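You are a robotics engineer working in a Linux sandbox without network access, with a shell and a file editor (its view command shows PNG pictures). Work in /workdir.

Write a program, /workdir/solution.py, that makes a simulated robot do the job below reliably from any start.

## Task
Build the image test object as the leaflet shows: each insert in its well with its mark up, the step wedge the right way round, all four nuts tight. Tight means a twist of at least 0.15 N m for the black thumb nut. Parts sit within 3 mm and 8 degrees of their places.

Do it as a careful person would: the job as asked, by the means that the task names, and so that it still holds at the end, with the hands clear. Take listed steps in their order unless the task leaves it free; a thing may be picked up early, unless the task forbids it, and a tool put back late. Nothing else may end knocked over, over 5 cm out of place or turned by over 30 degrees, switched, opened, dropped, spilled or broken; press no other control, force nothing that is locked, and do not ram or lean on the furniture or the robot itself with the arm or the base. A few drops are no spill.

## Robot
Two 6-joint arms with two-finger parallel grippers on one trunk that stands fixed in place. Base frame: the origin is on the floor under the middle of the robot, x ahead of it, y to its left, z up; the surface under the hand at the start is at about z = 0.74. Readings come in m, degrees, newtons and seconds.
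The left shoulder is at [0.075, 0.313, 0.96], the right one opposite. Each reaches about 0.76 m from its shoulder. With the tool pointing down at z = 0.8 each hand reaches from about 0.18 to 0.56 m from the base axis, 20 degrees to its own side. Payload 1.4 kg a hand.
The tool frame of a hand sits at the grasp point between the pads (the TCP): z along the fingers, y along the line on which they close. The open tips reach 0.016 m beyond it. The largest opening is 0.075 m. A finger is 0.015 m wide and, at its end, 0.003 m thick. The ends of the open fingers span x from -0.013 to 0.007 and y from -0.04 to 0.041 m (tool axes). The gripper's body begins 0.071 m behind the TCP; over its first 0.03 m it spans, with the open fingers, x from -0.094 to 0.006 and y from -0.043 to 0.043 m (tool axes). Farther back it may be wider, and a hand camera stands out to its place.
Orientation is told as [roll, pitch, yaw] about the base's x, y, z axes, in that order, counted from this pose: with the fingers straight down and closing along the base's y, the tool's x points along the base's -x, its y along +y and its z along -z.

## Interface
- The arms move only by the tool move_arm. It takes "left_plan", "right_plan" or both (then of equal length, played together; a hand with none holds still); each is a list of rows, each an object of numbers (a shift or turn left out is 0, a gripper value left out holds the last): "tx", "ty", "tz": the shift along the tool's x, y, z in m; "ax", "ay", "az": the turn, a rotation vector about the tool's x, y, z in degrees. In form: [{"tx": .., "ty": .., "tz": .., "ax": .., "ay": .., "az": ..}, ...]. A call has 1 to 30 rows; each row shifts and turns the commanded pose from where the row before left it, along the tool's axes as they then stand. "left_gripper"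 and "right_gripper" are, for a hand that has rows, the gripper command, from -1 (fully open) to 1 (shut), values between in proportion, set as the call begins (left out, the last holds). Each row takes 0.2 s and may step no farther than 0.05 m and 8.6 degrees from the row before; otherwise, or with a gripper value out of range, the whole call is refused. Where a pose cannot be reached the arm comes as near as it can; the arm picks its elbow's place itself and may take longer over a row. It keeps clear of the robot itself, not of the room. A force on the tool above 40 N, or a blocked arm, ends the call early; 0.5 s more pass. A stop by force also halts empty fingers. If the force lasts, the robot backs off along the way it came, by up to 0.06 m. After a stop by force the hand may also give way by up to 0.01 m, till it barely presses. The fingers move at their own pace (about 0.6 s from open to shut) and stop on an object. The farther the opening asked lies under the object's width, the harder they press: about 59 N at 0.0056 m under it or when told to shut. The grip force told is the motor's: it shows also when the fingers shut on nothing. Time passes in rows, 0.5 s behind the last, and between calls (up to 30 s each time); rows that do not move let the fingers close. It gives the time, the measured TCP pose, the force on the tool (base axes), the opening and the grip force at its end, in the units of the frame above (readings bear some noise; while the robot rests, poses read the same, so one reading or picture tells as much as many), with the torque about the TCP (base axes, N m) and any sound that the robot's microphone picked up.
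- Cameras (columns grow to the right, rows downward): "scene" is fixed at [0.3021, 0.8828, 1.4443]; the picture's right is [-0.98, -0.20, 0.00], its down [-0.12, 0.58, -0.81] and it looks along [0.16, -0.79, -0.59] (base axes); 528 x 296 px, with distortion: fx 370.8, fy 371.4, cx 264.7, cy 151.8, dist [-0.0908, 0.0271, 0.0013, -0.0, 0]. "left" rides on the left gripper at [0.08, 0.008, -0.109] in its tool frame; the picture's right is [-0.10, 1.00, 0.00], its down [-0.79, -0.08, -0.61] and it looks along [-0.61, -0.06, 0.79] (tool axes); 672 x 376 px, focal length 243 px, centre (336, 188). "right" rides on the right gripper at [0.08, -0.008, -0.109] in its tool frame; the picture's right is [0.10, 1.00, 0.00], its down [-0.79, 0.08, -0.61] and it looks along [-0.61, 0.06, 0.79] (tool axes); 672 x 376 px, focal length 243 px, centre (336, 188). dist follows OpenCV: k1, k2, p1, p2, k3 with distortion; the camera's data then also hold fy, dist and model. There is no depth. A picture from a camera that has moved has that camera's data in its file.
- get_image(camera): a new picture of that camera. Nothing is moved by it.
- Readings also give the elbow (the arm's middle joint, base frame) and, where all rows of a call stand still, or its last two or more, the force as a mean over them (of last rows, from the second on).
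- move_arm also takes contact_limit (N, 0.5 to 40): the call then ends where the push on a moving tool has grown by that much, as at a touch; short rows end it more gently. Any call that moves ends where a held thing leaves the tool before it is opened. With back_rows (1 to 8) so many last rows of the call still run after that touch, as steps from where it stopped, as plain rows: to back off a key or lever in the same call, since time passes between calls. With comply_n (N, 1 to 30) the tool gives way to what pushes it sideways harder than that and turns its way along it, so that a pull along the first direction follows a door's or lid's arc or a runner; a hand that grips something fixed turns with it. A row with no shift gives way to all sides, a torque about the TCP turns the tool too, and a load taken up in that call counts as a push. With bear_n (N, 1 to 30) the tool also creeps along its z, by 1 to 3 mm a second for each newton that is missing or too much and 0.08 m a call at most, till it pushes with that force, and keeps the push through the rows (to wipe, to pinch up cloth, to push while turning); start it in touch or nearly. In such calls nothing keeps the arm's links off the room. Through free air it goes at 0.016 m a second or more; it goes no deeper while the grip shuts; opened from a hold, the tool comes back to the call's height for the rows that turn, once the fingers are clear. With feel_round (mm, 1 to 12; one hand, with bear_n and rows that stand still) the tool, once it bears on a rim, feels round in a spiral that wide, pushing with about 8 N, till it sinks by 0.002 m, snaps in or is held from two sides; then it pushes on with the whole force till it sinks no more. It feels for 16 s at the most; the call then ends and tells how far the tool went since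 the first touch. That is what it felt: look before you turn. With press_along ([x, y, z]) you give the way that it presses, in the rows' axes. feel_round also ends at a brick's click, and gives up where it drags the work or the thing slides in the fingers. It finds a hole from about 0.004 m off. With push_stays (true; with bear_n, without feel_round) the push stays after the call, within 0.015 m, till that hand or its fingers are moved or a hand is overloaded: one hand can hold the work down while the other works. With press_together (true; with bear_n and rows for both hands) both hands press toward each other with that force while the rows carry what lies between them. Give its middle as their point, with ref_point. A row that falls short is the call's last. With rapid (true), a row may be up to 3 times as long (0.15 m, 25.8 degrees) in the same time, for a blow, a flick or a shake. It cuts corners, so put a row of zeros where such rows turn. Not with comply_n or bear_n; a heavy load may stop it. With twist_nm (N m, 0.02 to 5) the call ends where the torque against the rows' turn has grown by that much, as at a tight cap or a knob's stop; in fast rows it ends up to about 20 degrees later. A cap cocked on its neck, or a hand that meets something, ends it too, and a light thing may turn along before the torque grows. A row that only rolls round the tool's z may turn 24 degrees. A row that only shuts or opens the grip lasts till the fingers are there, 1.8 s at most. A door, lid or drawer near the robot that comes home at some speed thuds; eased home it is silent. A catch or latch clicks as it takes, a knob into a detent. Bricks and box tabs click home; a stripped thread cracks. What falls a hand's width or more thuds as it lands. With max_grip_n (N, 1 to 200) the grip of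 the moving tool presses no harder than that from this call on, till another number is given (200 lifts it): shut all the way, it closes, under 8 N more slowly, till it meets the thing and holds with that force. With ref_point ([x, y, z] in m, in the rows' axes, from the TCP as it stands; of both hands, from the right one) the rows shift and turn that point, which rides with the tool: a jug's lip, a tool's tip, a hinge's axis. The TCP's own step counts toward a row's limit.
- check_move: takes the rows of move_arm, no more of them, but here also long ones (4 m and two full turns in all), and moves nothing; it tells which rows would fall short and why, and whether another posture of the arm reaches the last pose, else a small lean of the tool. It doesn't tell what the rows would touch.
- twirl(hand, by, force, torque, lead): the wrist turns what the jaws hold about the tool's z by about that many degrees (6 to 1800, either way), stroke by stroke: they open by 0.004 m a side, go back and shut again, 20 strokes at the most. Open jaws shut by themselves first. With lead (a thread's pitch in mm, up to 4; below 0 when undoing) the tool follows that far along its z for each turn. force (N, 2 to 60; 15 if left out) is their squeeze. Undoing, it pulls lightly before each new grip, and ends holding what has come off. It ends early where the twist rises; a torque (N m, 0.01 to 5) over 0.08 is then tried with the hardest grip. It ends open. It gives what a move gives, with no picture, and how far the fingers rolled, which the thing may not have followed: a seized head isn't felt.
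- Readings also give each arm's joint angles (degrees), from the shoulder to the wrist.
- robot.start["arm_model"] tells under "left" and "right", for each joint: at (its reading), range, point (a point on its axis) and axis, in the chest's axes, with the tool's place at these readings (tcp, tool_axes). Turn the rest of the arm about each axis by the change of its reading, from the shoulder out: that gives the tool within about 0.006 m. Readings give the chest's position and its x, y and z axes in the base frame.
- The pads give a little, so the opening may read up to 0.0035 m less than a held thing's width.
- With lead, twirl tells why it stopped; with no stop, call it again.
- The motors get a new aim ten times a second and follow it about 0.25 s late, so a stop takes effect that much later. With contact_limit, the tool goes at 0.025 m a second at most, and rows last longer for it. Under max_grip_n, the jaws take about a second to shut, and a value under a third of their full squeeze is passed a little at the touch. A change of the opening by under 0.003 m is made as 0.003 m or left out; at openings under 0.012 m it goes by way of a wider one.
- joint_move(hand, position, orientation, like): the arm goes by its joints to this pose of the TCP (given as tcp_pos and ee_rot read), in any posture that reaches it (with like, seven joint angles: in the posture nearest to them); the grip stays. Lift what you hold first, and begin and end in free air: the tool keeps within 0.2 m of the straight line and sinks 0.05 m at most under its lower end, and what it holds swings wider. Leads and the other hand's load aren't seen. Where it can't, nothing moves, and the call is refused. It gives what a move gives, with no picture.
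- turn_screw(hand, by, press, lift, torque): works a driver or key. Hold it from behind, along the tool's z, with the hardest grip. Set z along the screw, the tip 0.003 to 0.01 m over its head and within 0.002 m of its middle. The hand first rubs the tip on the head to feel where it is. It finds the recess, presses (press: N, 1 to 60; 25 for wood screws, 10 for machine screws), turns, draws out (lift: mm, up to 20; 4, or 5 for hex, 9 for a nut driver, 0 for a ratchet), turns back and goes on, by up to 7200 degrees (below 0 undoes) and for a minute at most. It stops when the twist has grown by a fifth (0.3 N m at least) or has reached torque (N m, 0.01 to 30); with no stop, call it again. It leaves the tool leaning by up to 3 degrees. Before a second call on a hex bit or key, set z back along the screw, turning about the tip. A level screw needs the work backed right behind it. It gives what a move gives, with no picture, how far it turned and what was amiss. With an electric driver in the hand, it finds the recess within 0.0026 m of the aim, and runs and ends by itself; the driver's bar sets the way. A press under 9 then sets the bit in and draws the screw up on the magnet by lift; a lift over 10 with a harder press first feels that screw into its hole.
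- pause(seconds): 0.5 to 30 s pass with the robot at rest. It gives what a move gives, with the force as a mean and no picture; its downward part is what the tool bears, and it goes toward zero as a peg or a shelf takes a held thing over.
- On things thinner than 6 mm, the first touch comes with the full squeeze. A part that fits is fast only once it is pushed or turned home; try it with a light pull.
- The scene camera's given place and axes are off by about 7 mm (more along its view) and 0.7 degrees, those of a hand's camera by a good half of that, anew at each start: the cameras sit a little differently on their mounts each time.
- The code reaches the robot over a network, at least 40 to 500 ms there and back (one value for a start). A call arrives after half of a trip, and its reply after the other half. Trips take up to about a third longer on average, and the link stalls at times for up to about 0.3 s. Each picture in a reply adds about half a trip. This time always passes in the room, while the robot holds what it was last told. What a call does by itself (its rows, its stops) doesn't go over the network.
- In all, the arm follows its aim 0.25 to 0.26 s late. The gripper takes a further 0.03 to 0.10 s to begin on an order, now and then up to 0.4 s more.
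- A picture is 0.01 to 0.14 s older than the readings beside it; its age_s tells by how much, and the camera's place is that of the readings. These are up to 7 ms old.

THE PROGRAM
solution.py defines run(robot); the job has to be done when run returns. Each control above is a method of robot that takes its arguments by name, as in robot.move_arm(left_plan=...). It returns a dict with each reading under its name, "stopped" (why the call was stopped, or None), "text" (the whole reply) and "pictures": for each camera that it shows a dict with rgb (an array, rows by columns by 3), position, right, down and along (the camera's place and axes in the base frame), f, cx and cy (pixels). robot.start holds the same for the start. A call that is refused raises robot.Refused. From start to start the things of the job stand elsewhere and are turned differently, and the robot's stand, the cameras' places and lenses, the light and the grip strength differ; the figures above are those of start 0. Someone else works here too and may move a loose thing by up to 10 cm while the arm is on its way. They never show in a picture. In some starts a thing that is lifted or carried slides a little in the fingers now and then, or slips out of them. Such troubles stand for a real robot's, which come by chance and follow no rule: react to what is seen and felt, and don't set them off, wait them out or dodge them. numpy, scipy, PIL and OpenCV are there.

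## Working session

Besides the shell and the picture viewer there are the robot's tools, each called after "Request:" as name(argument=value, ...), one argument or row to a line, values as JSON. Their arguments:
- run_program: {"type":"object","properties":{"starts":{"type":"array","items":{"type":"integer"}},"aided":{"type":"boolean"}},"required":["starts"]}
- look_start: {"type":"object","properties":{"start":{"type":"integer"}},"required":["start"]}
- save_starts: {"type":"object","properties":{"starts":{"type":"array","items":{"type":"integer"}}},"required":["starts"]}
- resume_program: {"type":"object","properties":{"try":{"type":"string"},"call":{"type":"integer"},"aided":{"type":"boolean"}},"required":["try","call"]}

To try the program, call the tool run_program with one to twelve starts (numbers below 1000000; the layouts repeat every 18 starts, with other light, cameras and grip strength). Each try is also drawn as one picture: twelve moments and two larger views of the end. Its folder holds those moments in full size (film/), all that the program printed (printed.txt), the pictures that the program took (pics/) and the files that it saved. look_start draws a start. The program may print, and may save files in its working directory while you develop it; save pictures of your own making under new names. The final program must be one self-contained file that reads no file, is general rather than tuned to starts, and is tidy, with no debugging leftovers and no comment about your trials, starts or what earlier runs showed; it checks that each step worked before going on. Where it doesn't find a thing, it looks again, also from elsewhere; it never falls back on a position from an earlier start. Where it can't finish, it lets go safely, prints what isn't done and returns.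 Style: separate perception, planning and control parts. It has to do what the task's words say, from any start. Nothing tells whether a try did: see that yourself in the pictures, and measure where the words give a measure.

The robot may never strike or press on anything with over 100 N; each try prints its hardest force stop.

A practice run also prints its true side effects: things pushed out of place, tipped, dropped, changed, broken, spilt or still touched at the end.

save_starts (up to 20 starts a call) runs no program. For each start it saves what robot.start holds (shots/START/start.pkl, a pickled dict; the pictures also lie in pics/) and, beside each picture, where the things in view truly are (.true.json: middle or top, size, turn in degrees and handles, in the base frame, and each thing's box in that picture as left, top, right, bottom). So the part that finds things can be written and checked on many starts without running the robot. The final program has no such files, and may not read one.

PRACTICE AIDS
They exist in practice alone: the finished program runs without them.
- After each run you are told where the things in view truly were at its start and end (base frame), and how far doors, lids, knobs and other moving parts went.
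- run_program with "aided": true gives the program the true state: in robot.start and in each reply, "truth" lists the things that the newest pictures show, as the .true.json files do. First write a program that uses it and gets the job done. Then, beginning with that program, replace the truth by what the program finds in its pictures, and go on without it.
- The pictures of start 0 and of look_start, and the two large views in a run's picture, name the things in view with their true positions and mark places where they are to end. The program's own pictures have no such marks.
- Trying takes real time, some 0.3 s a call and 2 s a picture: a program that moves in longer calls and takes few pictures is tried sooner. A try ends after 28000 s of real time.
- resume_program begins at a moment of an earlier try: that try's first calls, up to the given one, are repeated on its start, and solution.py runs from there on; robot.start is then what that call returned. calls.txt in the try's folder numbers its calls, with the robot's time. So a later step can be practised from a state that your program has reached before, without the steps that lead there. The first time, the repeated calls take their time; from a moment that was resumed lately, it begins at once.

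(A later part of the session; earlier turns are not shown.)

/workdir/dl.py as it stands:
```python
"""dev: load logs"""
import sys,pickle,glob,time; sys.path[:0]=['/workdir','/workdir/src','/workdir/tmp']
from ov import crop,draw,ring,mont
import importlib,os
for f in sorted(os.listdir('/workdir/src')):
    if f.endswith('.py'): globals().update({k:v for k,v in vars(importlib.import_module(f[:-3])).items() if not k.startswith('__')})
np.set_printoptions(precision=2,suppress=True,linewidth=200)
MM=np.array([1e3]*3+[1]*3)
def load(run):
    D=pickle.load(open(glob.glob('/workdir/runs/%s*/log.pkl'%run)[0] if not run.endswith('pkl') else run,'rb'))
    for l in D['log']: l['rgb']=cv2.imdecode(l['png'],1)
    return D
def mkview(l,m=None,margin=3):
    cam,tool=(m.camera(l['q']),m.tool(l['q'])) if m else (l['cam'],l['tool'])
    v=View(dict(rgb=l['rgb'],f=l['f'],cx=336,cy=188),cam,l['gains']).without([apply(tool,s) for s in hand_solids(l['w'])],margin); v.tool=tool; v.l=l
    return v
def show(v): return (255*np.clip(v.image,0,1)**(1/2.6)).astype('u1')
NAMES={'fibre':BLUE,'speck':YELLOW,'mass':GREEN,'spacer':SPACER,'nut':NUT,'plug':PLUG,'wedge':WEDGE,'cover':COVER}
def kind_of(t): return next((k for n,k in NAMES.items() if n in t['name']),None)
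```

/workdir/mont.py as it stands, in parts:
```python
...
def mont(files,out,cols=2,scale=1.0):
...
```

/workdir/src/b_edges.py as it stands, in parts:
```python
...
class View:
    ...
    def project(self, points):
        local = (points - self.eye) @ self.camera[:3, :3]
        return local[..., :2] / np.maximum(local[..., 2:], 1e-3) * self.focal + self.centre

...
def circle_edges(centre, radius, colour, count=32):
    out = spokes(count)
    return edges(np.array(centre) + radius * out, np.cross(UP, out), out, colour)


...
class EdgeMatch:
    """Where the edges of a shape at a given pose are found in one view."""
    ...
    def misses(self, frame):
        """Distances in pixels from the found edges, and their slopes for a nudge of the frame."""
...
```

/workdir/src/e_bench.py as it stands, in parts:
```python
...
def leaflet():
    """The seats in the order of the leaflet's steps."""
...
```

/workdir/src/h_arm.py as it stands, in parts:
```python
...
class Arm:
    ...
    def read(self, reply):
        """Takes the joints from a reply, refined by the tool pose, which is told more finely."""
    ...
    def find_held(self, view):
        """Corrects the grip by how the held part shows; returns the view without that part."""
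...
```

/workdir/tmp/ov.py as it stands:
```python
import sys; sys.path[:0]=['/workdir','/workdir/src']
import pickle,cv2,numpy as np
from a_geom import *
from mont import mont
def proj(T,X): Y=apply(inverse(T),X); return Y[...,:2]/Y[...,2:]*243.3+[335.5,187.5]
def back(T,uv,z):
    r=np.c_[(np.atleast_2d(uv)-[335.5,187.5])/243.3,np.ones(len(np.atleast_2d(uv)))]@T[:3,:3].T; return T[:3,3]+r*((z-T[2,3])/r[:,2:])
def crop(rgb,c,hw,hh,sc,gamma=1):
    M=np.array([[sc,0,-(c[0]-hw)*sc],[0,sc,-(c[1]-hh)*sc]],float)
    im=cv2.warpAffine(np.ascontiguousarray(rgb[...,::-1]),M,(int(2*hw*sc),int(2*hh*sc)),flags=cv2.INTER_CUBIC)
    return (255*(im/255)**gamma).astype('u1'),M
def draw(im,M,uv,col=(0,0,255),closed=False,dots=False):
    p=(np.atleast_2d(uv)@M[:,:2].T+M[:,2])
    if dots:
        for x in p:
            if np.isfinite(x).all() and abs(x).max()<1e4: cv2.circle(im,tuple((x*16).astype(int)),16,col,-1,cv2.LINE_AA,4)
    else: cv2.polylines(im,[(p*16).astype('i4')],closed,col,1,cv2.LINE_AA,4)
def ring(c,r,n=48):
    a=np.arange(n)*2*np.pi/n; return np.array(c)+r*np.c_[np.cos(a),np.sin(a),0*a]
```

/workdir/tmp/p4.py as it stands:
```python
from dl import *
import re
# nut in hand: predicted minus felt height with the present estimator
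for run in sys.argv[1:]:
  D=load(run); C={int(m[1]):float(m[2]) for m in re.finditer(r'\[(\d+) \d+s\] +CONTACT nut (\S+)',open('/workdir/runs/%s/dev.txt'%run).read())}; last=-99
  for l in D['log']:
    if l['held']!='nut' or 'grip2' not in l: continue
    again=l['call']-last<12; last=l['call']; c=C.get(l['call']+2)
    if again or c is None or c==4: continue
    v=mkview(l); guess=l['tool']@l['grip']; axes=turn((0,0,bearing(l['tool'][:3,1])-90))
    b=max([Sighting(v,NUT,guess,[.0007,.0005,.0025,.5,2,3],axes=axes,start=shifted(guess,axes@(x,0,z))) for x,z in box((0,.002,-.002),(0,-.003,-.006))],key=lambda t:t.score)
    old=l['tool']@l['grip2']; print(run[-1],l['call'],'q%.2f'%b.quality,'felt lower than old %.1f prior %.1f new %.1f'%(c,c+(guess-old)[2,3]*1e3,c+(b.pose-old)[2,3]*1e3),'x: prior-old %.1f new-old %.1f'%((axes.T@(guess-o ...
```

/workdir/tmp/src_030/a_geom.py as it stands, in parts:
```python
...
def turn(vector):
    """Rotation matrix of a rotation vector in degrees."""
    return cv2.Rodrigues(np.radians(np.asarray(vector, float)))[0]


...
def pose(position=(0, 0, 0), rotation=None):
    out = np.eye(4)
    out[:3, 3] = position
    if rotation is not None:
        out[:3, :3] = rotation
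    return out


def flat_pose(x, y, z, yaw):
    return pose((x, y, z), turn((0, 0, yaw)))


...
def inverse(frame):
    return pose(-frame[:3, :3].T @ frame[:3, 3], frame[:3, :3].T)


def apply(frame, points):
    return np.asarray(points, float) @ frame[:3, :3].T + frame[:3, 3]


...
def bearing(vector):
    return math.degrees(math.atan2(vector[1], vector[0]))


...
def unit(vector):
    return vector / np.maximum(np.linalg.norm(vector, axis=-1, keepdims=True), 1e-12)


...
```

View /workdir/runs/031_start3/film.png

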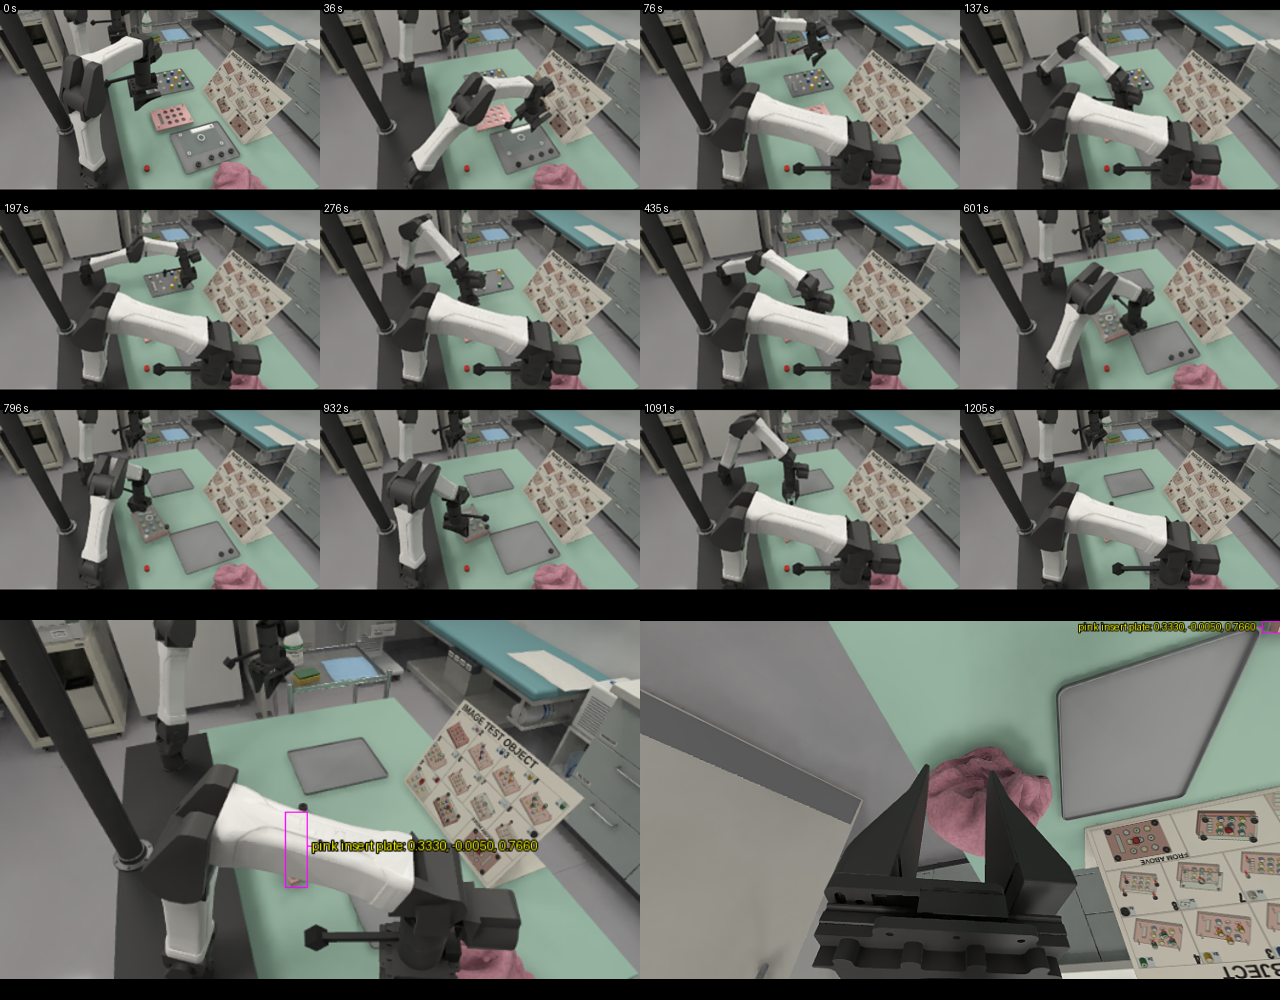

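```bash
cd /workdir && ./lg 031_start3 "." 170 | awk -F'[[ ]' '$2>91 && $2<112'; ./lg 031_start2 "." 170 | awk -F'[[ ]' '$2>183 && $2<200'; cat tmp/c1.py; cat tmp/v3.py; cat r
```

```text
[92 182s] move travel<take 21 miss [-2.3 1.3 -6.8 0. 0.5 0.2] w39.6 z793.3
[93 182s] confirm blue False d [0. 0. 0. 0. 0. 0.] err [31.2 24.5 -0.8]
[93 182s] PRINT Trying again: the blue is not where it was.
[96 186s] move slide<free_hand<recover 5 miss [0.9 1. 1.9 0.1 -0.3 0.1] w46.8 z831.9
[98 188s] plate search<recover None None 
[98 188s] searched blue [(array([59.7, 36.1, 75.8]), 0, np.float64(4.2)), (array([62.5, 21.2, 75.7]), 0, np.float64(0.4))]
[98 188s] grasp 0 blue [62.5 21.2 75.7] ('L', 20, False)
[99 192s] move travel<take 6 miss [0.7 1.3 4. 0.1 -0.4 0.] w39.9 z804.5
[100 192s] confirm blue True d [3.6 2. 1.8 0.2 -0.1 0.] err [5.2 5.9 1.2]
[101 196s] move slide<take 8 miss [-2.7 0.4 -6.9 0.2 0.7 -0.1] w39.9 z769.5
[102 197s] close w21.0 27.3
[103 202s] move travel<approach<put 17 miss [-1. -1.1 1.1 -0.1 -0.1 -0.3] w21.0 z825.0
[104 202s] held q0.88 c1.00 s0.48 d [-0.8 0. -0.6 -0.9 0. -2.2]
[104 202s] plate find_plate<approach n292 q0.87 d[0.4 -1.3 -0. -0.1 -0.4 -0.1] err[1.3 2.7 0.1 -0.1 -0.1 0.9]
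[105 205s] move slide<put 7 miss [0.7 -0.8 2.3 -0.2 -0.2 0.1] w21.0 z790.3
[106 207s] move trace<press<put 8 miss [0.7 1.9 -4.5 0.3 0.3 0.] w21.0 z777.5
[106 207s] CONTACT blue -6.5 off [0.7 1.9]
[107 208s] move slide<sink<put 3 miss [0. -0.5 7.8 0. -0.2 -0.1] w21.0 z777.8
[107 208s] SUNK True [0.7 1.4 3.8]
[111 212s] plate inspect<complete n298 q0.87 d[0.6 0.8 -0. 0.1 0.1 0.1] err[2. 3.5 0.1 -0. -0.1 1.]
[111 212s] height -0.2 q0.95 c0.97 s1.00 true [-0.3 -0.7 0. -11.]
[111 212s] CHECKPOINT 3 call 111 cpu 24
[111 212s] grasp 0 blue [59.7 36.1 75.8] ('L', 20, False)
[184 383s] move travel<take 14 miss [-0.3 -0.5 -0.3 -0.1 0. 0.1] w34.0 z797.0
[185 383s] confirm step wedge True d [-0.2 -1.1 1.2 0.4 0. 0.1] err [-6. -1.1 -1.7]
[186 386s] move slide<take 7 miss [-0.7 0.1 0.3 0.1 -0. 0.1] w34.0 z771.6
[187 389s] close w15.5 30.0
[188 395s] move travel<approach<put 25 miss [0. -1.7 -0.8 -0.2 0.1 -0.2] w15.5 z827.8
[189 395s] held q0.79 c1.00 s0.44 d [0.9 -0.2 5.4 -0. -0.1 0.8]
[189 395s] plate find_plate<approach n303 q0.85 d[1.2 1.4 -1.7 0. -0.8 0.] err[-2.2 -1.5 -1.5 -0. -0.5 0.7]
[190 398s] move slide<put 7 miss [-0.3 0.3 0.6 -0.1 0.2 0.1] w15.5 z797.7
[191 400s] move trace<press<put 8 miss [0.1 -0.4 -5.7 0.2 -0.4 -0.2] w15.5 z785.4
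[191 400s] CONTACT step wedge -7.7 off [0.1 -0.4]
[192 407s] move trace<press<sink 30 miss [-4.7 0.5 0.7 0. 1. -0.2] w15.5 z786.1
[193 409s] move slide<sink<put 3 miss [-0.9 -0.7 6.9 -0.2 0.2 -0.1] w15.5 z786.0
[193 409s] SUNK True [0.4 -0.2 2.9]
[197 413s] plate inspect<complete n338 q0.84 d[-0.6 -2. 0. 0.1 -0.1 -0.1] err[-2.8 -3.4 -1.5 0.1 -0.6 0.6]
[197 413s] height 5.4 q0.94 c1.00 s1.00 true [0.7 -2.6 5. 0.]
[199 416s] plate inspect<complete n283 q0.72 d[0.5 0.7 0.1 -0.1 -0.1 0.3] err[-2.3 -2.7 -1.4 0. -0.8 0.9]
[199 416s] height 2.2 q0.92 c1.00 s1.00 true [0.7 -2.6 5. 0.]
[199 416s] CHECKPOINT 11 call 199 cpu 27
[199 416s] grasp 0 spacer [48.7 22.6 75.3] ('L', 20, False)
from dl import *
# c1 hw,hh,sc RUN:call:kind ...: best fit near the tool with its figures
K={k.name.split()[0][:4]:k for k in KINDS}; hw,hh,sc=map(float,sys.argv[1].split(',')); ims=[]; DS={}
for a in sys.argv[2:]:
    run,call,kn=a.split(':'); D=DS.get(run) or DS.setdefault(run,load(run)); l=next(l for l in D['log'] if l['call']==int(call)); k=K[kn]; v=mkview(l)
    T=[t for t in l['truth'] or [] if kind_of(t) is k]; c=l['tool'][:3,3]
    tp=[t for t in l['truth'] or [] if 'insert plate' in t['name']]
    t=min(T,key=lambda t:np.linalg.norm(t['centre']-c),default=None)
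    P=flat_pose(*t['centre'],t['yaw']) if t else pose((*apply(l['tool'],(0,0,.011))[:2],TRAY_FLOOR+k.height/2))
    if t and k is WEDGE: P=k.resting(P,TRAY_FLOOR)
    g=[shifted(P,s) for s in np.vstack([np.zeros(3),.005*spokes(6),.011*spokes(12)])]
    b=best_sighting(v,k,g,[.006,.006,.001,.3,.3,5]); f=Fit([v],k.shape,b.pose,[.003,.003,.001,.3,.3,3]); m=f.matches[0]
    im,M=crop(show(v),v.project(b.pose[:3,3]),hw,hh,sc); uv=v.project(apply(f.pose,m.local))
    if len(uv): draw(im,M,uv[f.agree>.5],(0,255,0),dots=True); draw(im,M,uv[f.agree<=.5],(0,0,255),dots=True)
    pts,hues=k.patches(apply(inverse(b.pose),v.eye)); col=v.from_above(apply(b.pose,pts)[None])[0]; sh=(col+5e-4)/(col+5e-4).sum(1,keepdims=True)
    print(a,'q%.2f c%.2f s%.2f'%(b.quality,b.colour,b.share),'floor',floor_height(v,b.pose[:3,3]),'off',(b.pose[:3,3]-P[:3,3])*1e3,'hue',np.nanmedian(sh[:len(sh)//2],0),'lum %.3f'%np.nanmedian(col),'gains',l['gains'])
    cv2.putText(im,'%s'%a[4:],(3,14),0,.5,(255,255,255)); ims.append(im)
mont(ims,'tmp/m.png',max(1,int(1500//(2*hw*sc))),1)
from dl import *
# v3 RUN cols scale calls: whole pictures
D=load(sys.argv[1]); ims=[]; sc=float(sys.argv[3])
for l in D['log']:
    if str(l['call']) in sys.argv[4:]:
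        im=cv2.resize(l['rgb'][:,:,::-1].copy(),None,fx=sc,fy=sc,interpolation=cv2.INTER_CUBIC); cv2.putText(im,'%d %s'%(l['call'],l['tag']),(3,14),0,.5,(255,255,0)); ims.append(im)
mont(ims,'tmp/m.png',int(sys.argv[2]),1)
#!/bin/sh
cd /workdir; python3 -c "import sys; sys.path.insert(0,'/workdir'); sys.argv=sys.argv[1:]; exec(open('tmp/'+sys.argv[0]+'.py').read())" "$@"
```

```bash
cd /workdir && cat dl.py 2>/dev/null || cat tmp/dl.py; cat > tmp/z1.py <<'E'
from dl import *
# z1 RUN hw,hh,sc call:x,y ... crops round pixel of tool pad
D=load(sys.argv[1]); hw,hh,sc=map(float,sys.argv[2].split(',')); ims=[]
for c in sys.argv[3:]:
    l=next(l for l in D['log'] if l['call']==int(c)); v=mkview(l)
    im,M=crop(show(v),v.project(apply(l['tool'],(0,0,.02))),hw,hh,sc); cv2.putText(im,c,(3,14),0,.5,(255,255,0)); ims.append(im)
mont(ims,'tmp/m.png',max(1,int(1500//(2*hw*sc))),1)
E
./r z1 031_start3 80,70,3 93 100 104 111
```

```text
"""dev: load logs"""
import sys,pickle,glob,time; sys.path[:0]=['/workdir','/workdir/src','/workdir/tmp']
from ov import crop,draw,ring,mont
import importlib,os
for f in sorted(os.listdir('/workdir/src')):
    if f.endswith('.py'): globals().update({k:v for k,v in vars(importlib.import_module(f[:-3])).items() if not k.startswith('__')})
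np.set_printoptions(precision=2,suppress=True,linewidth=200)
MM=np.array([1e3]*3+[1]*3)
def load(run):
    D=pickle.load(open(glob.glob('/workdir/runs/%s*/log.pkl'%run)[0] if not run.endswith('pkl') else run,'rb'))
    for l in D['log']: l['rgb']=cv2.imdecode(l['png'],1)
    return D
def mkview(l,m=None,margin=3):
    cam,tool=(m.camera(l['q']),m.tool(l['q'])) if m else (l['cam'],l['tool'])
    v=View(dict(rgb=l['rgb'],f=l['f'],cx=336,cy=188),cam,l['gains']).without([apply(tool,s) for s in hand_solids(l['w'])],margin); v.tool=tool; v.l=l
    return v
def show(v): return (255*np.clip(v.image,0,1)**(1/2.6)).astype('u1')
NAMES={'fibre':BLUE,'speck':YELLOW,'mass':GREEN,'spacer':SPACER,'nut':NUT,'plug':PLUG,'wedge':WEDGE,'cover':COVER}
def kind_of(t): return next((k for n,k in NAMES.items() if n in t['name']),None)
```

View /workdir/tmp/m.png

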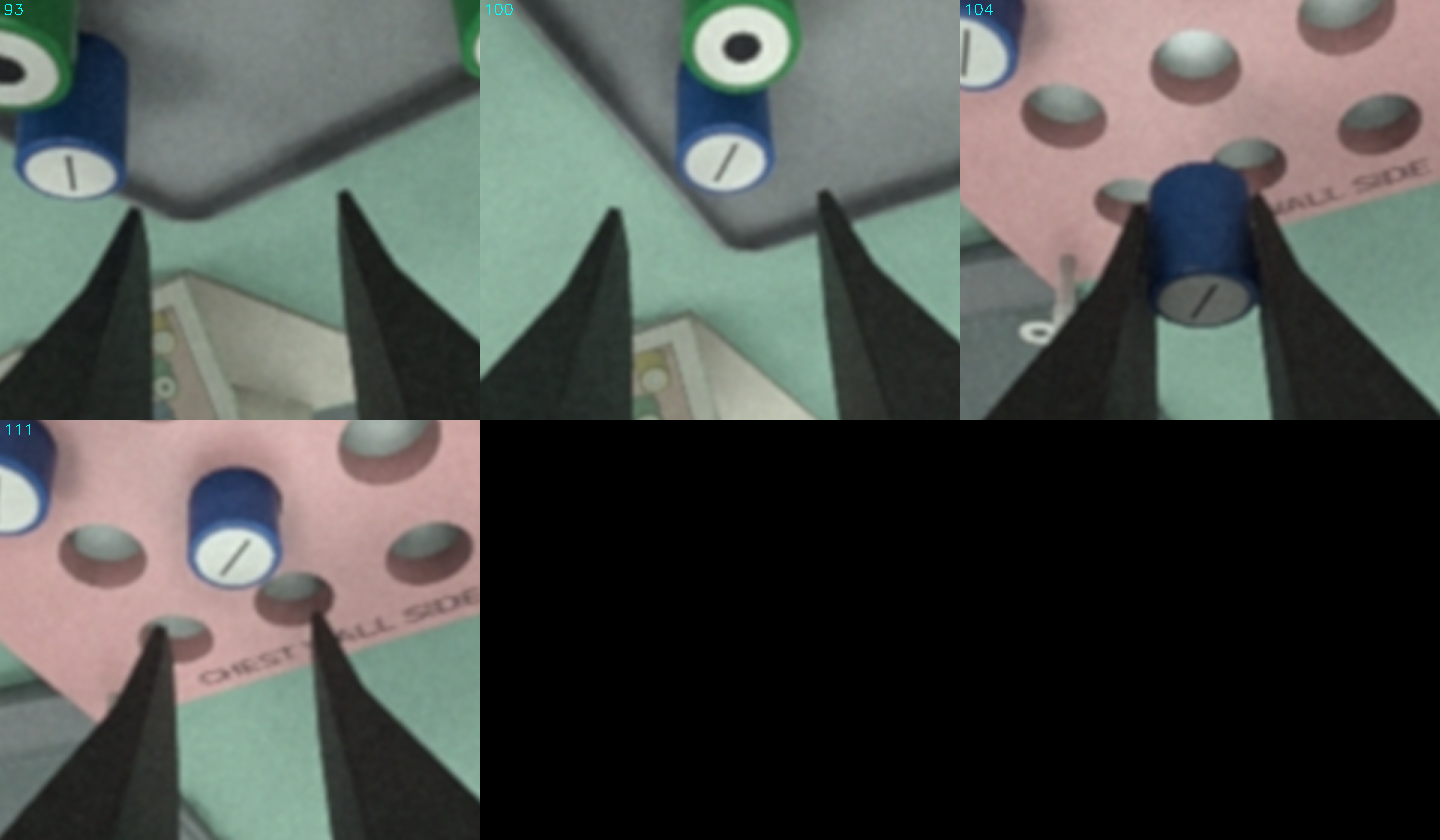

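```bash
cd /workdir && cat tmp/p1.py; ./r p1 031_start2 031_start3
```

```text
from dl import *
# p1 RUN...: relative aiming error of held parts (tool-yaw axes: x away from the camera, y left)
S=leaflet(); K={k.name:k for k in KINDS}
for run in sys.argv[1:]:
  D=load(run); out=[]
  for l in D['log']:
    if not l['held'] or l.get('fit') is None or 'grip2' not in l or not l['truth'] or 'approach' not in l['tag']: continue
    k=K[l['held']]; s=next(s for i,s in enumerate(S) if i not in l['filled']); P=l['tool']@l['grip2']
    tp=[t for t in l['truth'] if 'insert plate' in t['name']]; T=[t for t in l['truth'] if kind_of(t) is k]
    if not tp or not T: continue
    tp=flat_pose(*tp[0]['centre'][:2],PLATE_TOP,tp[0]['yaw']); t=min(T,key=lambda t:np.linalg.norm(t['centre']-P[:3,3]))
    tip=np.r_[s.frame[:2,3],s.frame[2,3]-k.height/2+s.depth]
    e=(P[:3,3]-t['centre'])-(apply(l['fit'],tip)-apply(tp,tip)); ax=turn((0,0,bearing(l['tool'][:3,1])-90))
    if np.linalg.norm(e)<.02: print(run[-6:],l['call'],l['h'][0],k.name[:6],'tilt %.0f'%(180-lean_of(l['tool'])),'err',np.round(ax.T@e*1e3,1),'lean %.1f'%lean_of(P), {a:b for a,b in t.items() if a not in('centre','name','box','size','yaw')} if k is SPACER else '')
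start2 76 l blue i tilt 0 err [ 1.1  0.4 -1.3] lean 0.5 
start2 88 l blue i tilt 30 err [ 1.2 -0.7 -1.2] lean 0.4 
start2 101 l blue i tilt 20 err [ 1.2 -0.  -1.1] lean 0.3 
start2 113 l yellow tilt 10 err [ 0.   0.1 -0.3] lean 0.1 
start2 125 l yellow tilt 20 err [ 1.  -0.7 -1.4] lean 1.0 
start2 138 l yellow tilt 30 err [ 1.  -0.6 -1.2] lean 1.3 
start2 151 l green  tilt 20 err [ 1.5 -0.1 -0.9] lean 0.4 
start2 164 l green  tilt 11 err [ 1.2 -0.4 -1. ] lean 0.8 
start2 176 l green  tilt 30 err [ 2.1  0.5 -1.2] lean 0.7 
start2 189 l step w tilt 1 err [-2.5 -0.3 -3.3] lean 0.3 
start2 205 l spacer tilt 21 err [-0.7  0.8 -0.6] lean 0.9 {'tilt': 1, 'foot_top_z': [0.798, 0.815]}
start2 218 l spacer tilt 1 err [-1.6  0.1  2.2] lean 0.7 {'tilt': 1, 'foot_top_z': [0.795, 0.813]}
start2 231 l spacer tilt 1 err [ 0.5  1.2 -1.4] lean 0.6 {'tilt': 1, 'foot_top_z': [0.795, 0.813]}
start2 244 l spacer tilt 1 err [-0.4  0.1  0.4] lean 2.7 {'tilt': 1, 'foot_top_z': [0.8, 0.818]}
start2 269 r cover tilt 0 err [ 0.2 -0.7 -0.5] lean 0.8 
start2 481 l nut tilt 1 err [-0.7  0.7 -0.4] lean 0.5 
start2 544 r red pl tilt 0 err [-0.2  0.2 -1.3] lean 0.1 
start3 84 l blue i tilt 0 err [ 1.  -0.1 -2.2] lean 0.2 
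start3 104 l blue i tilt 19 err [ 1.5 -0.5 -2. ] lean 0.2 
start3 117 l blue i tilt 20 err [ 2.2 -0.7 -1.8] lean 0.1 
start3 129 l yellow tilt 0 err [ 0.1  0.3 -0.3] lean 0.1 
start3 142 l yellow tilt 20 err [ 1.4  0.4 -1.7] lean 1.5 
start3 155 l yellow tilt 30 err [ 1.6 -1.  -0.7] lean 2.3 
start3 169 l green  tilt 20 err [ 2.3  0.1 -1.9] lean 0.2 
start3 181 l green  tilt 1 err [-0.5 -0.   0.9] lean 1.2 
start3 194 l green  tilt 30 err [ 3.8 -0.2 -1.9] lean 1.2 
start3 207 l step w tilt 0 err [ 0.4 -0.5 -0.1] lean 0.1 
start3 220 l spacer tilt 10 err [ 0.2 -0.7 -0.9] lean 0.2 {'tilt': 0, 'foot_top_z': [0.795, 0.813]}
start3 233 l spacer tilt 1 err [0.2 0.8 1.2] lean 1.4 {'tilt': 1, 'foot_top_z': [0.797, 0.815]}
start3 259 l spacer tilt 1 err [ 1.  -0.5 -0.4] lean 0.8 {'tilt': 1, 'foot_top_z': [0.798, 0.816]}
start3 283 r cover tilt 0 err [ 0.5 -0.2 -0.7] lean 0.7 
start3 564 r red pl tilt 0 err [ 1.6  0.5 -2.8] lean 0.8 
```

```bash
cd /workdir && cat tmp/p2.py; ./r z1 031_start2 110,100,3 185 189 197 199
```

```text
from dl import *
# p2 RUN...: prior and posterior error of held parts in the camera's frame (along sight, across in the pad plane, sideways)
S=leaflet(); K={k.name:k for k in KINDS}; R={}
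for run in sys.argv[1:]:
  D=load(run); last=-99
  for l in D['log']:
    if not l['held'] or l.get('fit') is None or 'grip2' not in l or not l['truth'] or 'approach' not in l['tag']: continue
    again=l['call']-last<9; last=l['call']
    k=K[l['held']]; s=next(s for i,s in enumerate(S) if i not in l['filled'])
    tp=[t for t in l['truth'] if 'insert plate' in t['name']]; T=[t for t in l['truth'] if kind_of(t) is k]
    if not tp or not T or again: continue
    tp=flat_pose(*tp[0]['centre'][:2],PLATE_TOP,tp[0]['yaw']); P=l['tool']@l['grip2']; t=min(T,key=lambda t:np.linalg.norm(t['centre']-P[:3,3]))
    tip=np.r_[s.frame[:2,3],s.frame[2,3]-k.height/2+s.depth]; off=apply(l['fit'],tip)-apply(tp,tip)
    a=unit(P[:3,3]-l['cam'][:3,3]); y=l['tool'][:3,1]; a=unit(a-y*(a@y)); ax=np.array([a,np.cross(y,a),y])
    e=[ax@((l['tool']@l[g])[:3,3]-t['centre']-off)*1e3 for g in('grip','grip2')]
    if np.linalg.norm(e[1])>25: continue
    R.setdefault(k.name if not isinstance(k,Insert) else 'insert',[]).append(np.r_[e[0],e[1]])
    if np.linalg.norm(e[0])>3.5: print(run[-6:],l['call'],k.name[:6],'tilt %.0f'%(180-lean_of(l['tool'])),np.round(e[0],1),np.round(e[1],1),'lean %.0f true %s'%(lean_of(P),t['tilt']))
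for n,v in R.items():
    v=np.array(v); m=np.median(v,0); print(n,len(v),'median',m,'mad',1.48*np.median(abs(v-m),0))
```

View /workdir/tmp/m.png

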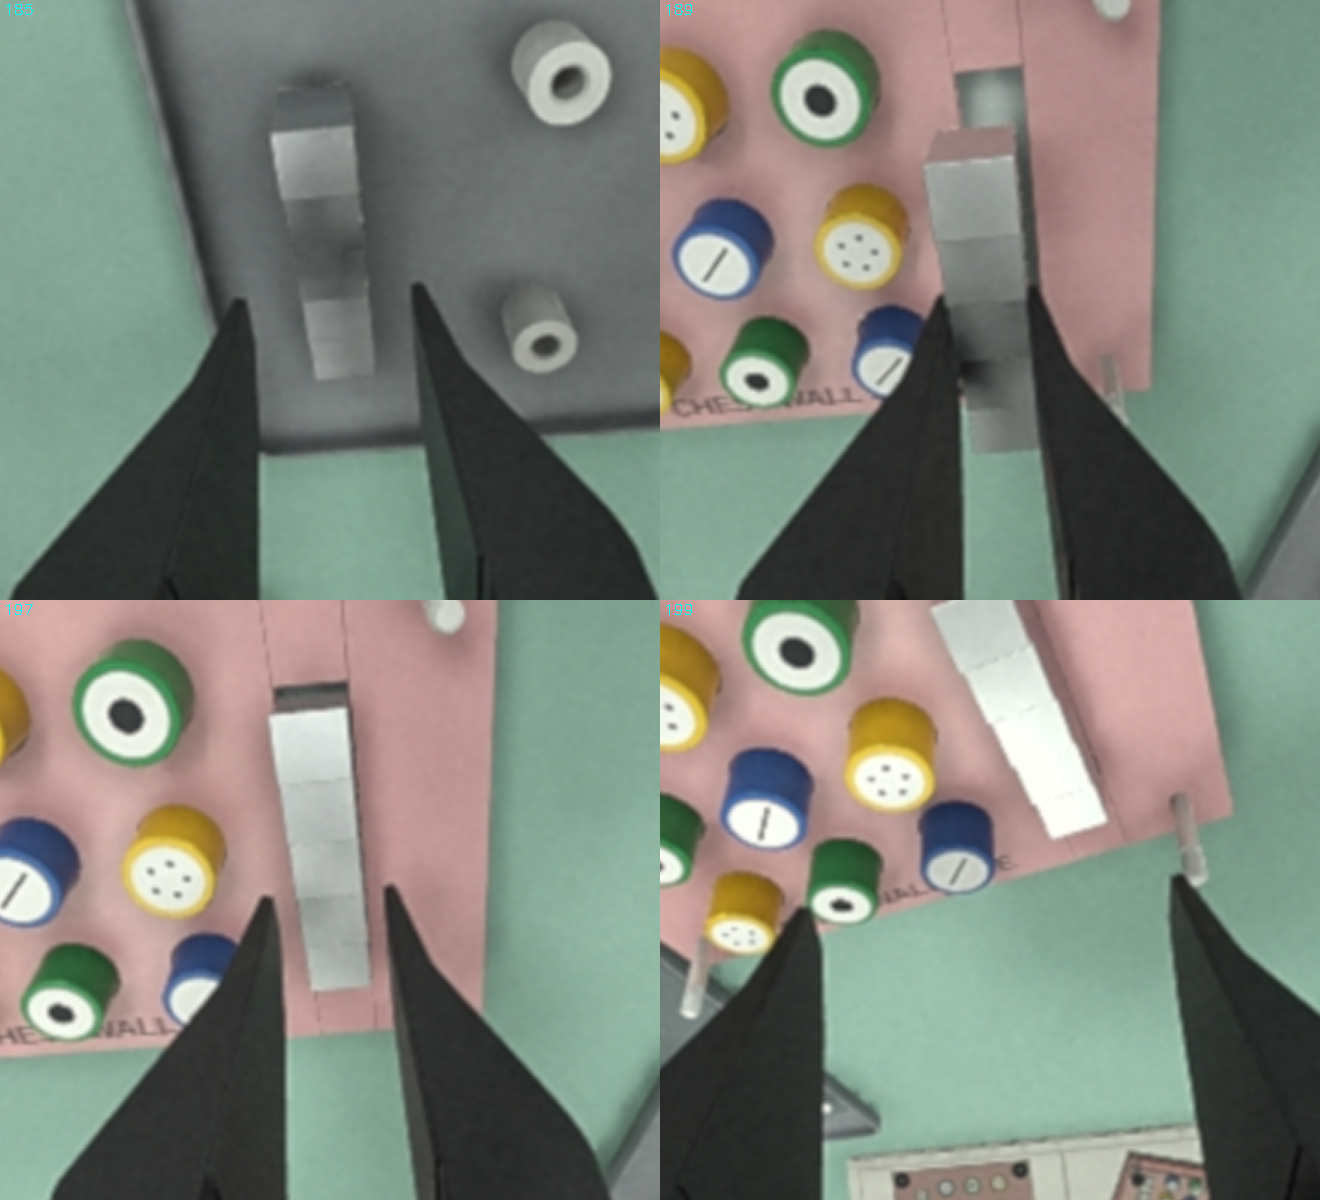

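```bash
cd /workdir && ./r p2 031_start2 031_start3; ./r p2 030_start1 030_start2 030_start3 030_start4 | tail -7;  ./lg 031 "held|confirm" 120 | sed 's/\[[0-9]* [0-9]*s\]//' | head -90
```

```text
start3 84 blue i tilt 0 [ 3.4  0.8 -0. ] [ 2.4  0.2 -0. ] lean 0 true 0
start3 194 green  tilt 30 [ 3.5 -0.7  0.1] [ 4.2 -0.3 -0.2] lean 1 true 0
insert 18 median [ 1.31  0.1  -0.03  1.72  0.08 -0.05] mad [1.02 0.83 0.61 0.84 0.36 0.59]
step wedge 2 median [-0.94  0.15 -0.38  0.9   1.79 -0.41] mad [2.45 0.08 0.45 0.89 3.09 0.19]
spacer 7 median [-0.51 -0.2   0.07 -0.22  0.1   0.14] mad [0.88 0.57 0.71 1.56 0.54 0.95]
cover 2 median [ 0.97  0.06 -0.63  0.69 -0.02 -0.45] mad [0.58 1.5  0.11 0.25 0.11 0.43]
nut 1 median [ 0.27  0.87  0.65 -0.1   0.84  0.65] mad [0. 0. 0. 0. 0. 0.]
red plug 2 median [ 1.11 -0.14  0.35  2.13  0.45  0.35] mad [2.38 0.2  0.07 1.63 0.67 0.24]
start4 273 green  tilt 10 [ 2.7  2.3 -0.3] [ 3.2  0.2 -0.3] lean 1 true 0
insert 36 median [ 0.91  0.31 -0.2   2.1   0.49 -0.26] mad [1.31 0.65 0.54 1.08 0.43 0.66]
step wedge 5 median [-0.36  0.51 -0.07 -0.25  0.59  0.01] mad [1.06 0.35 0.67 0.41 1.74 0.75]
spacer 15 median [-0.52 -0.2   0.15 -0.73  0.37  0.07] mad [1.16 0.85 0.45 0.92 0.66 0.87]
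cover 4 median [0.33 0.41 0.03 0.33 0.05 0.08] mad [0.7  1.01 0.46 0.67 0.79 0.77]
red plug 1 median [2.32 0.7  0.13 4.24 0.24 0.24] mad [0. 0. 0. 0. 0. 0.]
nut 1 median [-0.89  0.58 -1.36 -2.74  0.89 -0.98] mad [0. 0. 0. 0. 0. 0.]
== /workdir/runs/031_start2/dev.txt
 confirm blue True d [1. -1.7 0.1 0.2 -0. -1.7] err [-5.7 0.1 -0.7]
 held q0.86 c0.90 s0.53 d [0.2 0.1 1.3 0. -0.2 0.1]
 confirm blue True d [4.2 -4. 0.6 0. -0.2 -0.4] err [-2.5 -0.3 -0.8]
 held q0.96 c0.98 s0.67 d [-0.3 -0.1 0.3 -1.2 0.1 -2.]
 confirm blue True d [2.1 -2.7 -0.5 -0.1 -0.1 -1.1] err [-5.5 -0.4 -1.3]
 held q1.00 c0.98 s0.65 d [-0.2 -0.1 0.4 -0. -0.3 -0.3]
 confirm yellow True d [-1.4 -1. 1.4 0. 0.1 -0.4] err [-5.1 -1. -0.6]
 held q0.90 c1.00 s0.58 d [-0.6 -0.1 0.3 -0.1 0.4 -0.]
 confirm yellow True d [2.4 -2. 0.2 0. 0.1 1.4] err [-5. 0.8 -0.5]
 held q0.72 c1.00 s0.62 d [-0. -0.2 1. -0.1 1.1 -0.4]
 confirm yellow True d [3.4 -2.3 -0.1 -0. 0.1 -0.7] err [-5.1 0.7 -0.4]
 held q0.94 c0.99 s0.70 d [0.2 -0. 0.5 -1. 1.2 -0.9]
 confirm green True d [0.1 -1. 0.3 0. -0.1 -0.] err [-4. -0.1 -1.]
 held q0.84 c0.96 s0.65 d [-0.2 -0. 0.9 0.1 0.7 -0.]
 confirm green True d [1.8 -2. 1. 0. -0.1 -0.] err [-5.2 -0.4 -0.4]
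 held q1.00 c0.93 s0.65 d [0.2 -0. 1.4 -0.1 -0.4 0.]
 confirm green True d [2.7 -3.6 0.7 -0. -0.1 -0.] err [-4. -0.4 -1.1]
 held q0.93 c0.98 s0.67 d [-0.5 -0. 0.4 0.1 0.8 -0.1]
 confirm step wedge True d [-0.2 -1.1 1.2 0.4 0. 0.1] err [-6. -1.1 -1.7]
 held q0.79 c1.00 s0.44 d [0.9 -0.2 5.4 -0. -0.1 0.8]
 confirm spacer True d [-0.2 -3.1 -0.7 0.1 -0.2 0.] err [-6.1 -0.8 -1.]
 held q0.87 c0.97 s0.56 d [-0. 0.2 0.3 0.1 -0.3 -0.1]
 confirm spacer True d [-0.4 -1.7 -0.1 0.1 -0.1 -0.] err [-7.1 -0.3 -0.2]
 held q0.68 c0.99 s0.46 d [-0.1 -0. 0.2 -0.1 0.1 -0.]
 confirm spacer True d [-1.4 -0.8 0.6 0.1 -0.1 -0.] err [-8.1 -1.6 -0.1]
 held q0.80 c0.96 s0.44 d [0.5 -0. 2.4 0.1 -0.7 0.]
 confirm spacer True d [4.7 -3.5 0.7 0.1 -0. 0.] err [-7.8 -1.4 -0.1]
 held q0.79 c1.00 s0.42 d [0.1 0.1 0.7 0. -1.8 0.]
 confirm cover True d [-2.2 1.8 -0.5 0.3 0.5 1.5] err [-1.5 -1.1 -1.7]
 held q0.71 c1.00 s0.58 d [-0.8 -0. -0.6 -0. 0.6 0.2]
 confirm nut True d [2.8 -2.7 0.5 0. -0. -0.] err None
 held q0.69 c1.00 s0.55 d [0.3 -0.1 0.5 -0. -0.3 -0.]
 confirm nut True d [4.4 -1. -0.1 0. -0. -0.] err None
 held q0.68 c0.99 s0.63 d [1.3 -0. 1.5 -0. -0.2 0.]
 confirm nut True d [6.1 -0.6 -0.5 0. -0. -0.] err None
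 held q0.80 c0.97 s0.53 d [0.3 -0.1 0.1 0. 0.3 0.]
 confirm nut True d [5. -0.5 0.3 0. -0. 0.] err None
 confirm nut True d [1.2 2.1 -2.2 0. -0. -0.] err [-5. -0.9 -0.4]
 held q0.85 c0.99 s0.52 d [0.2 -0. -0.3 -0.1 -0. 0.]
 confirm red plug True d [2.7 -3.1 0. -0. -0.1 0.] err [-1.3 -3.6 -0.8]
 held q0.62 c0.94 s0.52 d [0.2 -0.1 1.9 0.1 -0.2 0.]
== /workdir/runs/031_start3/dev.txt
 confirm blue True d [3. -3.3 0.3 0.1 0. -0.7] err [-0.4 3.2 0.1]
 held q0.95 c0.87 s0.59 d [0. -0. -1.2 -0.2 -0.1 3.9]
 confirm blue False d [0. 0. 0. 0. 0. 0.] err [31.2 24.5 -0.8]
 confirm blue True d [3.6 2. 1.8 0.2 -0.1 0.] err [5.2 5.9 1.2]
 held q0.88 c1.00 s0.48 d [-0.8 0. -0.6 -0.9 0. -2.2]
 confirm blue True d [0.2 -1.2 0.2 0.1 -0.1 0.3] err [0.6 4.1 -0.]
 held q0.94 c0.93 s0.70 d [-0.1 -0.2 0. 0.3 0.2 1.1]
 confirm yellow True d [-4.5 -2. 1.3 0.2 0. 0.4] err [-0.4 5.2 -0.]
 held q0.94 c1.00 s0.49 d [-0.9 -0.1 -1. -0.2 0.4 0.4]
 confirm yellow True d [-0.7 0.3 0.2 0. 0.1 -0.1] err [-0.2 5. 0.]
 held q0.74 c1.00 s0.67 d [0.2 -0.2 0.2 -0.3 1.4 -0.3]
 confirm yellow True d [0.7 -0. 0. 0.1 0.1 -0.5] err [0.6 5.2 0.8]
 held q0.94 c1.00 s0.70 d [0.4 -0.2 -0.2 -0.6 1.9 -0.9]
 confirm green True d [0.9 -0.2 0.4 0.1 -0. 0.] err [1.9 4.1 -0.]
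 held q0.87 c0.99 s0.65 d [0. -0.1 0.9 0.1 0.2 -0.]
 confirm green True d [1.9 -0.7 0.7 0.1 -0. -0.] err [-1.6 5.7 0.]
 held q0.88 c0.87 s0.46 d [-1.2 0. -3.6 -0.2 -0.9 -0.]
 confirm green True d [1. 0.9 0.5 0.1 0. -0.] err [2. 6. 0.3]
 held q0.94 c0.98 s0.70 d [0. -0.2 0.8 0. 0.8 -0.]
 confirm step wedge True d [0.9 -1. 1.3 0.1 0. 0.] err [-1.7 4.2 -0.7]
 held q0.86 c1.00 s0.39 d [-0.1 0.1 -0.6 0.1 -0. -0.8]
 confirm spacer True d [1.8 -1.9 0.4 0.1 -0.1 -0.] err [-0.8 4.7 -0.1]
 held q0.73 c0.89 s0.53 d [0.2 -0. 0.1 0.3 -0.1 -0.1]
 confirm spacer True d [1.6 -1.5 -0.1 0.2 -0. -0.] err [-1.7 4.7 0.2]
 held q0.71 c0.97 s0.48 d [0.3 -0.1 0.1 -0. -0.6 0.]
 confirm spacer True d [-0.3 0.8 0.2 0.1 -0. -0.] err [-55. 4.5 0.2]
 held q0.73 c0.99 s0.48 d [0.2 -0. 0.5 0.1 -0.5 0.]
 confirm spacer True d [7. -0. -0.2 0. -0. 0.] err [-2.2 4.3 -0.]
 held q0.69 c1.00 s0.44 d [0.2 -0.1 -1.1 0. -0.1 0.]
 confirm cover True d [-1. 2.4 -0.3 -0. 0. 0.2] err [3.3 4.1 0.4]
 held q0.75 c1.00 s0.58 d [1. 0.4 0. 0.5 0.3 0.3]
 confirm nut True d [-0.4 2.1 -0.2 -0. -0. 0.] err None
 held q0.76 c0.98 s0.55 d [0.6 -0.2 -0. -0. -0.7 0.]
 confirm nut True d [1.7 1.2 -0.8 0. -0. -0.] err None
 held q0.67 c0.98 s0.57 d [1. -0. 0.9 -0. -1.1 0.]
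 confirm nut True d [2. -2.7 0.6 0. -0. 0.] err None
 held q0.86 c0.98 s0.53 d [0.2 -0. -3. 0. -0.1 0.]
 confirm nut True d [1.1 -0.3 0.3 0. -0. 0.] err None
 confirm nut True d [-0.1 1.7 -1.7 -0. -0. -0.] err [-2. 3.8 0.2]
 held q0.75 c0.99 s0.53 d [0.9 -0.1 0.7 0. -0.2 0.]
 confirm red plug True d [1. 1.8 -0.1 0.1 0. 0.] err [2.2 1.6 -1.]
 held q0.76 c0.94 s0.47 d [-0.3 0.1 0.4 -0.1 -1. -0.]
```

```bash
cd /workdir && cat > tmp/p3.py <<'E'
from dl import *
import types
S=leaflet(); K={k.name:k for k in KINDS}; C=[]
for run in sys.argv[1:]:
  D=load(run); last=-99
  for l in D['log']:
    if not l['held'] or l.get('fit') is None or 'grip2' not in l or not l['truth'] or 'approach' not in l['tag']: continue
    again=l['call']-last<9; last=l['call']
    k=K[l['held']]; s=next(s for i,s in enumerate(S) if i not in l['filled'])
    tp=[t for t in l['truth'] if 'insert plate' in t['name']]; T=[t for t in l['truth'] if kind_of(t) is k]
    if not tp or not T or again: continue
    tp=flat_pose(*tp[0]['centre'][:2],PLATE_TOP,tp[0]['yaw']); P=l['tool']@l['grip2']; t=min(T,key=lambda t:np.linalg.norm(t['centre']-P[:3,3]))
    tip=np.r_[s.frame[:2,3],s.frame[2,3]-k.height/2+s.depth]; off=apply(l['fit'],tip)-apply(tp,tip)
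    if np.linalg.norm(P[:3,3]-t['centre']-off)>.02: continue
    C.append((l,k,np.array(t['centre'])+off,mkview(l),t))
print({k.name:t['size'] for l,k,c,v,t in C})
def ev(sel,lab):
    R={}
    for l,k,c,v,t in C:
        if not sel(k): continue
        a=types.SimpleNamespace(held=types.SimpleNamespace(kind=k),tool=l['tool'],grip=l['grip']); Arm.find_held(a,v); P=l['tool']@a.grip
        ax=turn((0,0,bearing(l['tool'][:3,1])-90)); R.setdefault(k.name[:4],[]).append(ax.T@(P[:3,3]-c)*1e3)
    print(lab,*['%s%d %s±%s'%(n,len(v),np.round(np.mean(v,0),1),np.round(np.std(v,0),1)) for n,v in R.items()])
for r,lr in((11,8.5),(10.8,8.5),(11,8.3),(10.8,8.3),(10.8,8.2),(10.7,8.3)):
    for k in(BLUE,YELLOW,GREEN): k.radius=r/1e3; k.top=circle_edges((0,0,k.height/2),lr/1e3,-k.contrast,24)
    ev(lambda k:isinstance(k,Insert),(r,lr))
for r in(12,11.8,11.6): PLUG.radius=r/1e3; ev(lambda k:k is PLUG,r)
ev(lambda k:k in(WEDGE,SPACER,COVER,NUT),'')
E
./r p3 031_start2 031_start3 030_start1 030_start2 030_start3 030_start4
```

```text
{'blue insert': [0.022, 0.022, 0.028], 'yellow insert': [0.022, 0.022, 0.028], 'green insert': [0.022, 0.022, 0.028], 'step wedge': [0.016, 0.072, 0.028], 'spacer': [0.016, 0.016, 0.018], 'cover': [0.2, 0.135, 0.019], 'nut': [0.024, 0.024, 0.014], 'red plug': [0.024, 0.024, 0.022]}
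(11, 8.5) blue18 [ 1.3 -0.3 -1.6]±[0.8 0.5 0.7] yell18 [ 0.2 -0.1 -0.6]±[1.1 0.5 0.8] gree18 [ 1.2 -0.2 -1.3]±[1.1 0.4 0.7]
(10.8, 8.5) blue18 [ 1.1 -0.3 -1.5]±[0.8 0.5 0.7] yell18 [ 0.1 -0.1 -0.6]±[1.1 0.5 0.8] gree18 [ 1.1 -0.2 -1.3]±[1.1 0.4 0.7]
(11, 8.3) blue18 [ 1.2 -0.2 -1.3]±[0.8 0.5 0.7] yell18 [ 0.1 -0.1 -0.5]±[1.1 0.5 0.8] gree18 [ 1.1 -0.1 -1.1]±[1.1 0.4 0.8]
(10.8, 8.3) blue18 [ 1.  -0.2 -1.2]±[0.8 0.5 0.7] yell18 [ 0.  -0.1 -0.5]±[1.1 0.5 0.8] gree18 [ 1.  -0.1 -1. ]±[1.2 0.4 0.8]
(10.8, 8.2) blue18 [ 0.9 -0.2 -1.1]±[0.9 0.5 0.8] yell18 [-0.  -0.1 -0.4]±[1.1 0.5 0.8] gree18 [ 0.9 -0.1 -1. ]±[1.2 0.4 0.9]
(10.7, 8.3) blue18 [ 0.9 -0.2 -1.2]±[0.8 0.5 0.7] yell18 [-0.  -0.2 -0.5]±[1.1 0.5 0.8] gree18 [ 0.9 -0.1 -1.1]±[1.2 0.4 0.8]
12 red 3 [ 1.   0.3 -2.3]±[0.9 0.1 0.7]
11.8 red 3 [ 0.8  0.3 -2. ]±[0.7 0.1 0.7]
11.6 red 3 [ 0.7  0.3 -1.7]±[0.6 0.1 0.7]
 step7 [-2.9 -0.2 -1.1]±[5.5 0.5 1.8] spac22 [-0.2  0.1  0.1]±[0.8 0.6 1. ] cove6 [ 0.2 -0.2 -0.4]±[0.5 0.5 0.5] nut2 [-0.9 -0.2 -0. ]±[0.2 0.9 0.4]
```

```bash
cd /workdir && python3 - <<'E'
s=open('tmp/p3.py').read(); s=s[:s.index("print({k.name")]
s+='''
import types
R={}
for l,k,c,v,t in C:
    if not isinstance(k,Insert) and k is not PLUG: continue
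    P=l['tool']@l['grip2']; P=pose(c,P[:3,:3])
    m=EdgeMatch(v,k.shape,P,3); e,_=m.misses(P); ok=m.strength>.06; L=m.local; eye=apply(inverse(P),v.eye); f=unit(L[:,:2])@unit(eye[:2]); r=np.hypot(*L[:,:2].T)
    top=L[:,2]>k.height/2-.002; bot=L[:,2]<-k.height/2+.002
    for n,s in dict(bot=bot&(f>.6),side=~top&~bot,near=top&(f>.6),far=top&(f<-.6),lat=top&(abs(f)<.5)).items():
        if (s&ok).any(): R.setdefault(k.name[:4],{}).setdefault(n,[]).append(-np.median(e[s&ok]))
for n,d in R.items(): print(n,{a:'%d %.2f±%.2f'%(len(b),np.median(b),np.std(b)) for a,b in d.items()})
'''
open('tmp/p4.py','w').write(s)
E
./r p4 031_start2 031_start3 030_start1 030_start2 030_start3 030_start4
```

```text
blue {'bot': '18 0.08±0.48', 'side': '15 0.02±0.72', 'near': '18 0.71±0.62', 'far': '18 -1.06±0.67', 'lat': '16 -0.24±0.97'}
yell {'bot': '18 0.08±0.42', 'side': '15 -0.17±0.60', 'near': '18 0.76±0.78', 'far': '17 -1.25±0.84', 'lat': '16 -0.64±0.77'}
gree {'bot': '18 -0.42±0.77', 'side': '16 -0.19±0.54', 'near': '18 0.44±0.80', 'far': '18 -1.10±0.80', 'lat': '14 -0.33±0.57'}
red  {'bot': '3 -0.58±0.51', 'far': '3 -1.21±0.25', 'side': '1 0.34±0.00'}
```

```bash
cd /workdir && python3 - <<'E'
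s=open('tmp/p3.py').read(); s=s[:s.index("for r,lr in")]
s+='''
for r,lr,dz in((11,8.4,.5),(11,8.3,.7),(10.9,8.3,.5),(10.9,8.3,1)):
    for k in(BLUE,YELLOW,GREEN): k.radius=r/1e3; k.top=circle_edges((0,0,k.height/2-dz/1e3),lr/1e3,-k.contrast,24)
    ev(lambda k:isinstance(k,Insert),(r,lr,dz))
for r in(1.2,2,3): PLUG.fillet=r/1e3; ev(lambda k:k is PLUG,r)
'''
open('tmp/p5.py','w').write(s)
E
./r p5 031_start2 031_start3 030_start1 030_start2 030_start3 030_start4
```

```text
{'blue insert': [0.022, 0.022, 0.028], 'yellow insert': [0.022, 0.022, 0.028], 'green insert': [0.022, 0.022, 0.028], 'step wedge': [0.016, 0.072, 0.028], 'spacer': [0.016, 0.016, 0.018], 'cover': [0.2, 0.135, 0.019], 'nut': [0.024, 0.024, 0.014], 'red plug': [0.024, 0.024, 0.022]}
(11, 8.4, 0.5) blue18 [ 1.  -0.2 -0.9]±[0.7 0.5 0.7] yell18 [ 0.  -0.1 -0.1]±[1.  0.5 0.8] gree18 [ 1.  -0.1 -0.7]±[1.  0.4 0.7]
(11, 8.3, 0.7) blue18 [ 0.8 -0.2 -0.6]±[0.7 0.5 0.7] yell18 [-0.1 -0.1  0.1]±[1.  0.5 0.8] gree18 [ 0.8 -0.1 -0.4]±[1.  0.4 0.8]
(10.9, 8.3, 0.5) blue18 [ 0.8 -0.2 -0.8]±[0.7 0.5 0.7] yell18 [-0.1 -0.1 -0. ]±[1.  0.5 0.8] gree18 [ 0.8 -0.1 -0.6]±[1.1 0.4 0.8]
(10.9, 8.3, 1) blue18 [ 0.6 -0.2 -0.4]±[0.8 0.5 0.8] yell18 [-0.3 -0.1  0.4]±[1.1 0.5 0.8] gree18 [ 0.5 -0.1 -0.1]±[1.  0.4 0.8]
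1.2 red 3 [ 0.8  0.3 -1.9]±[0.7 0.1 0.7]
2 red 3 [ 0.6  0.2 -1.2]±[0.5 0.1 0.5]
3 red 3 [ 0.   0.1 -0.2]±[0.5 0.1 0.6]
```

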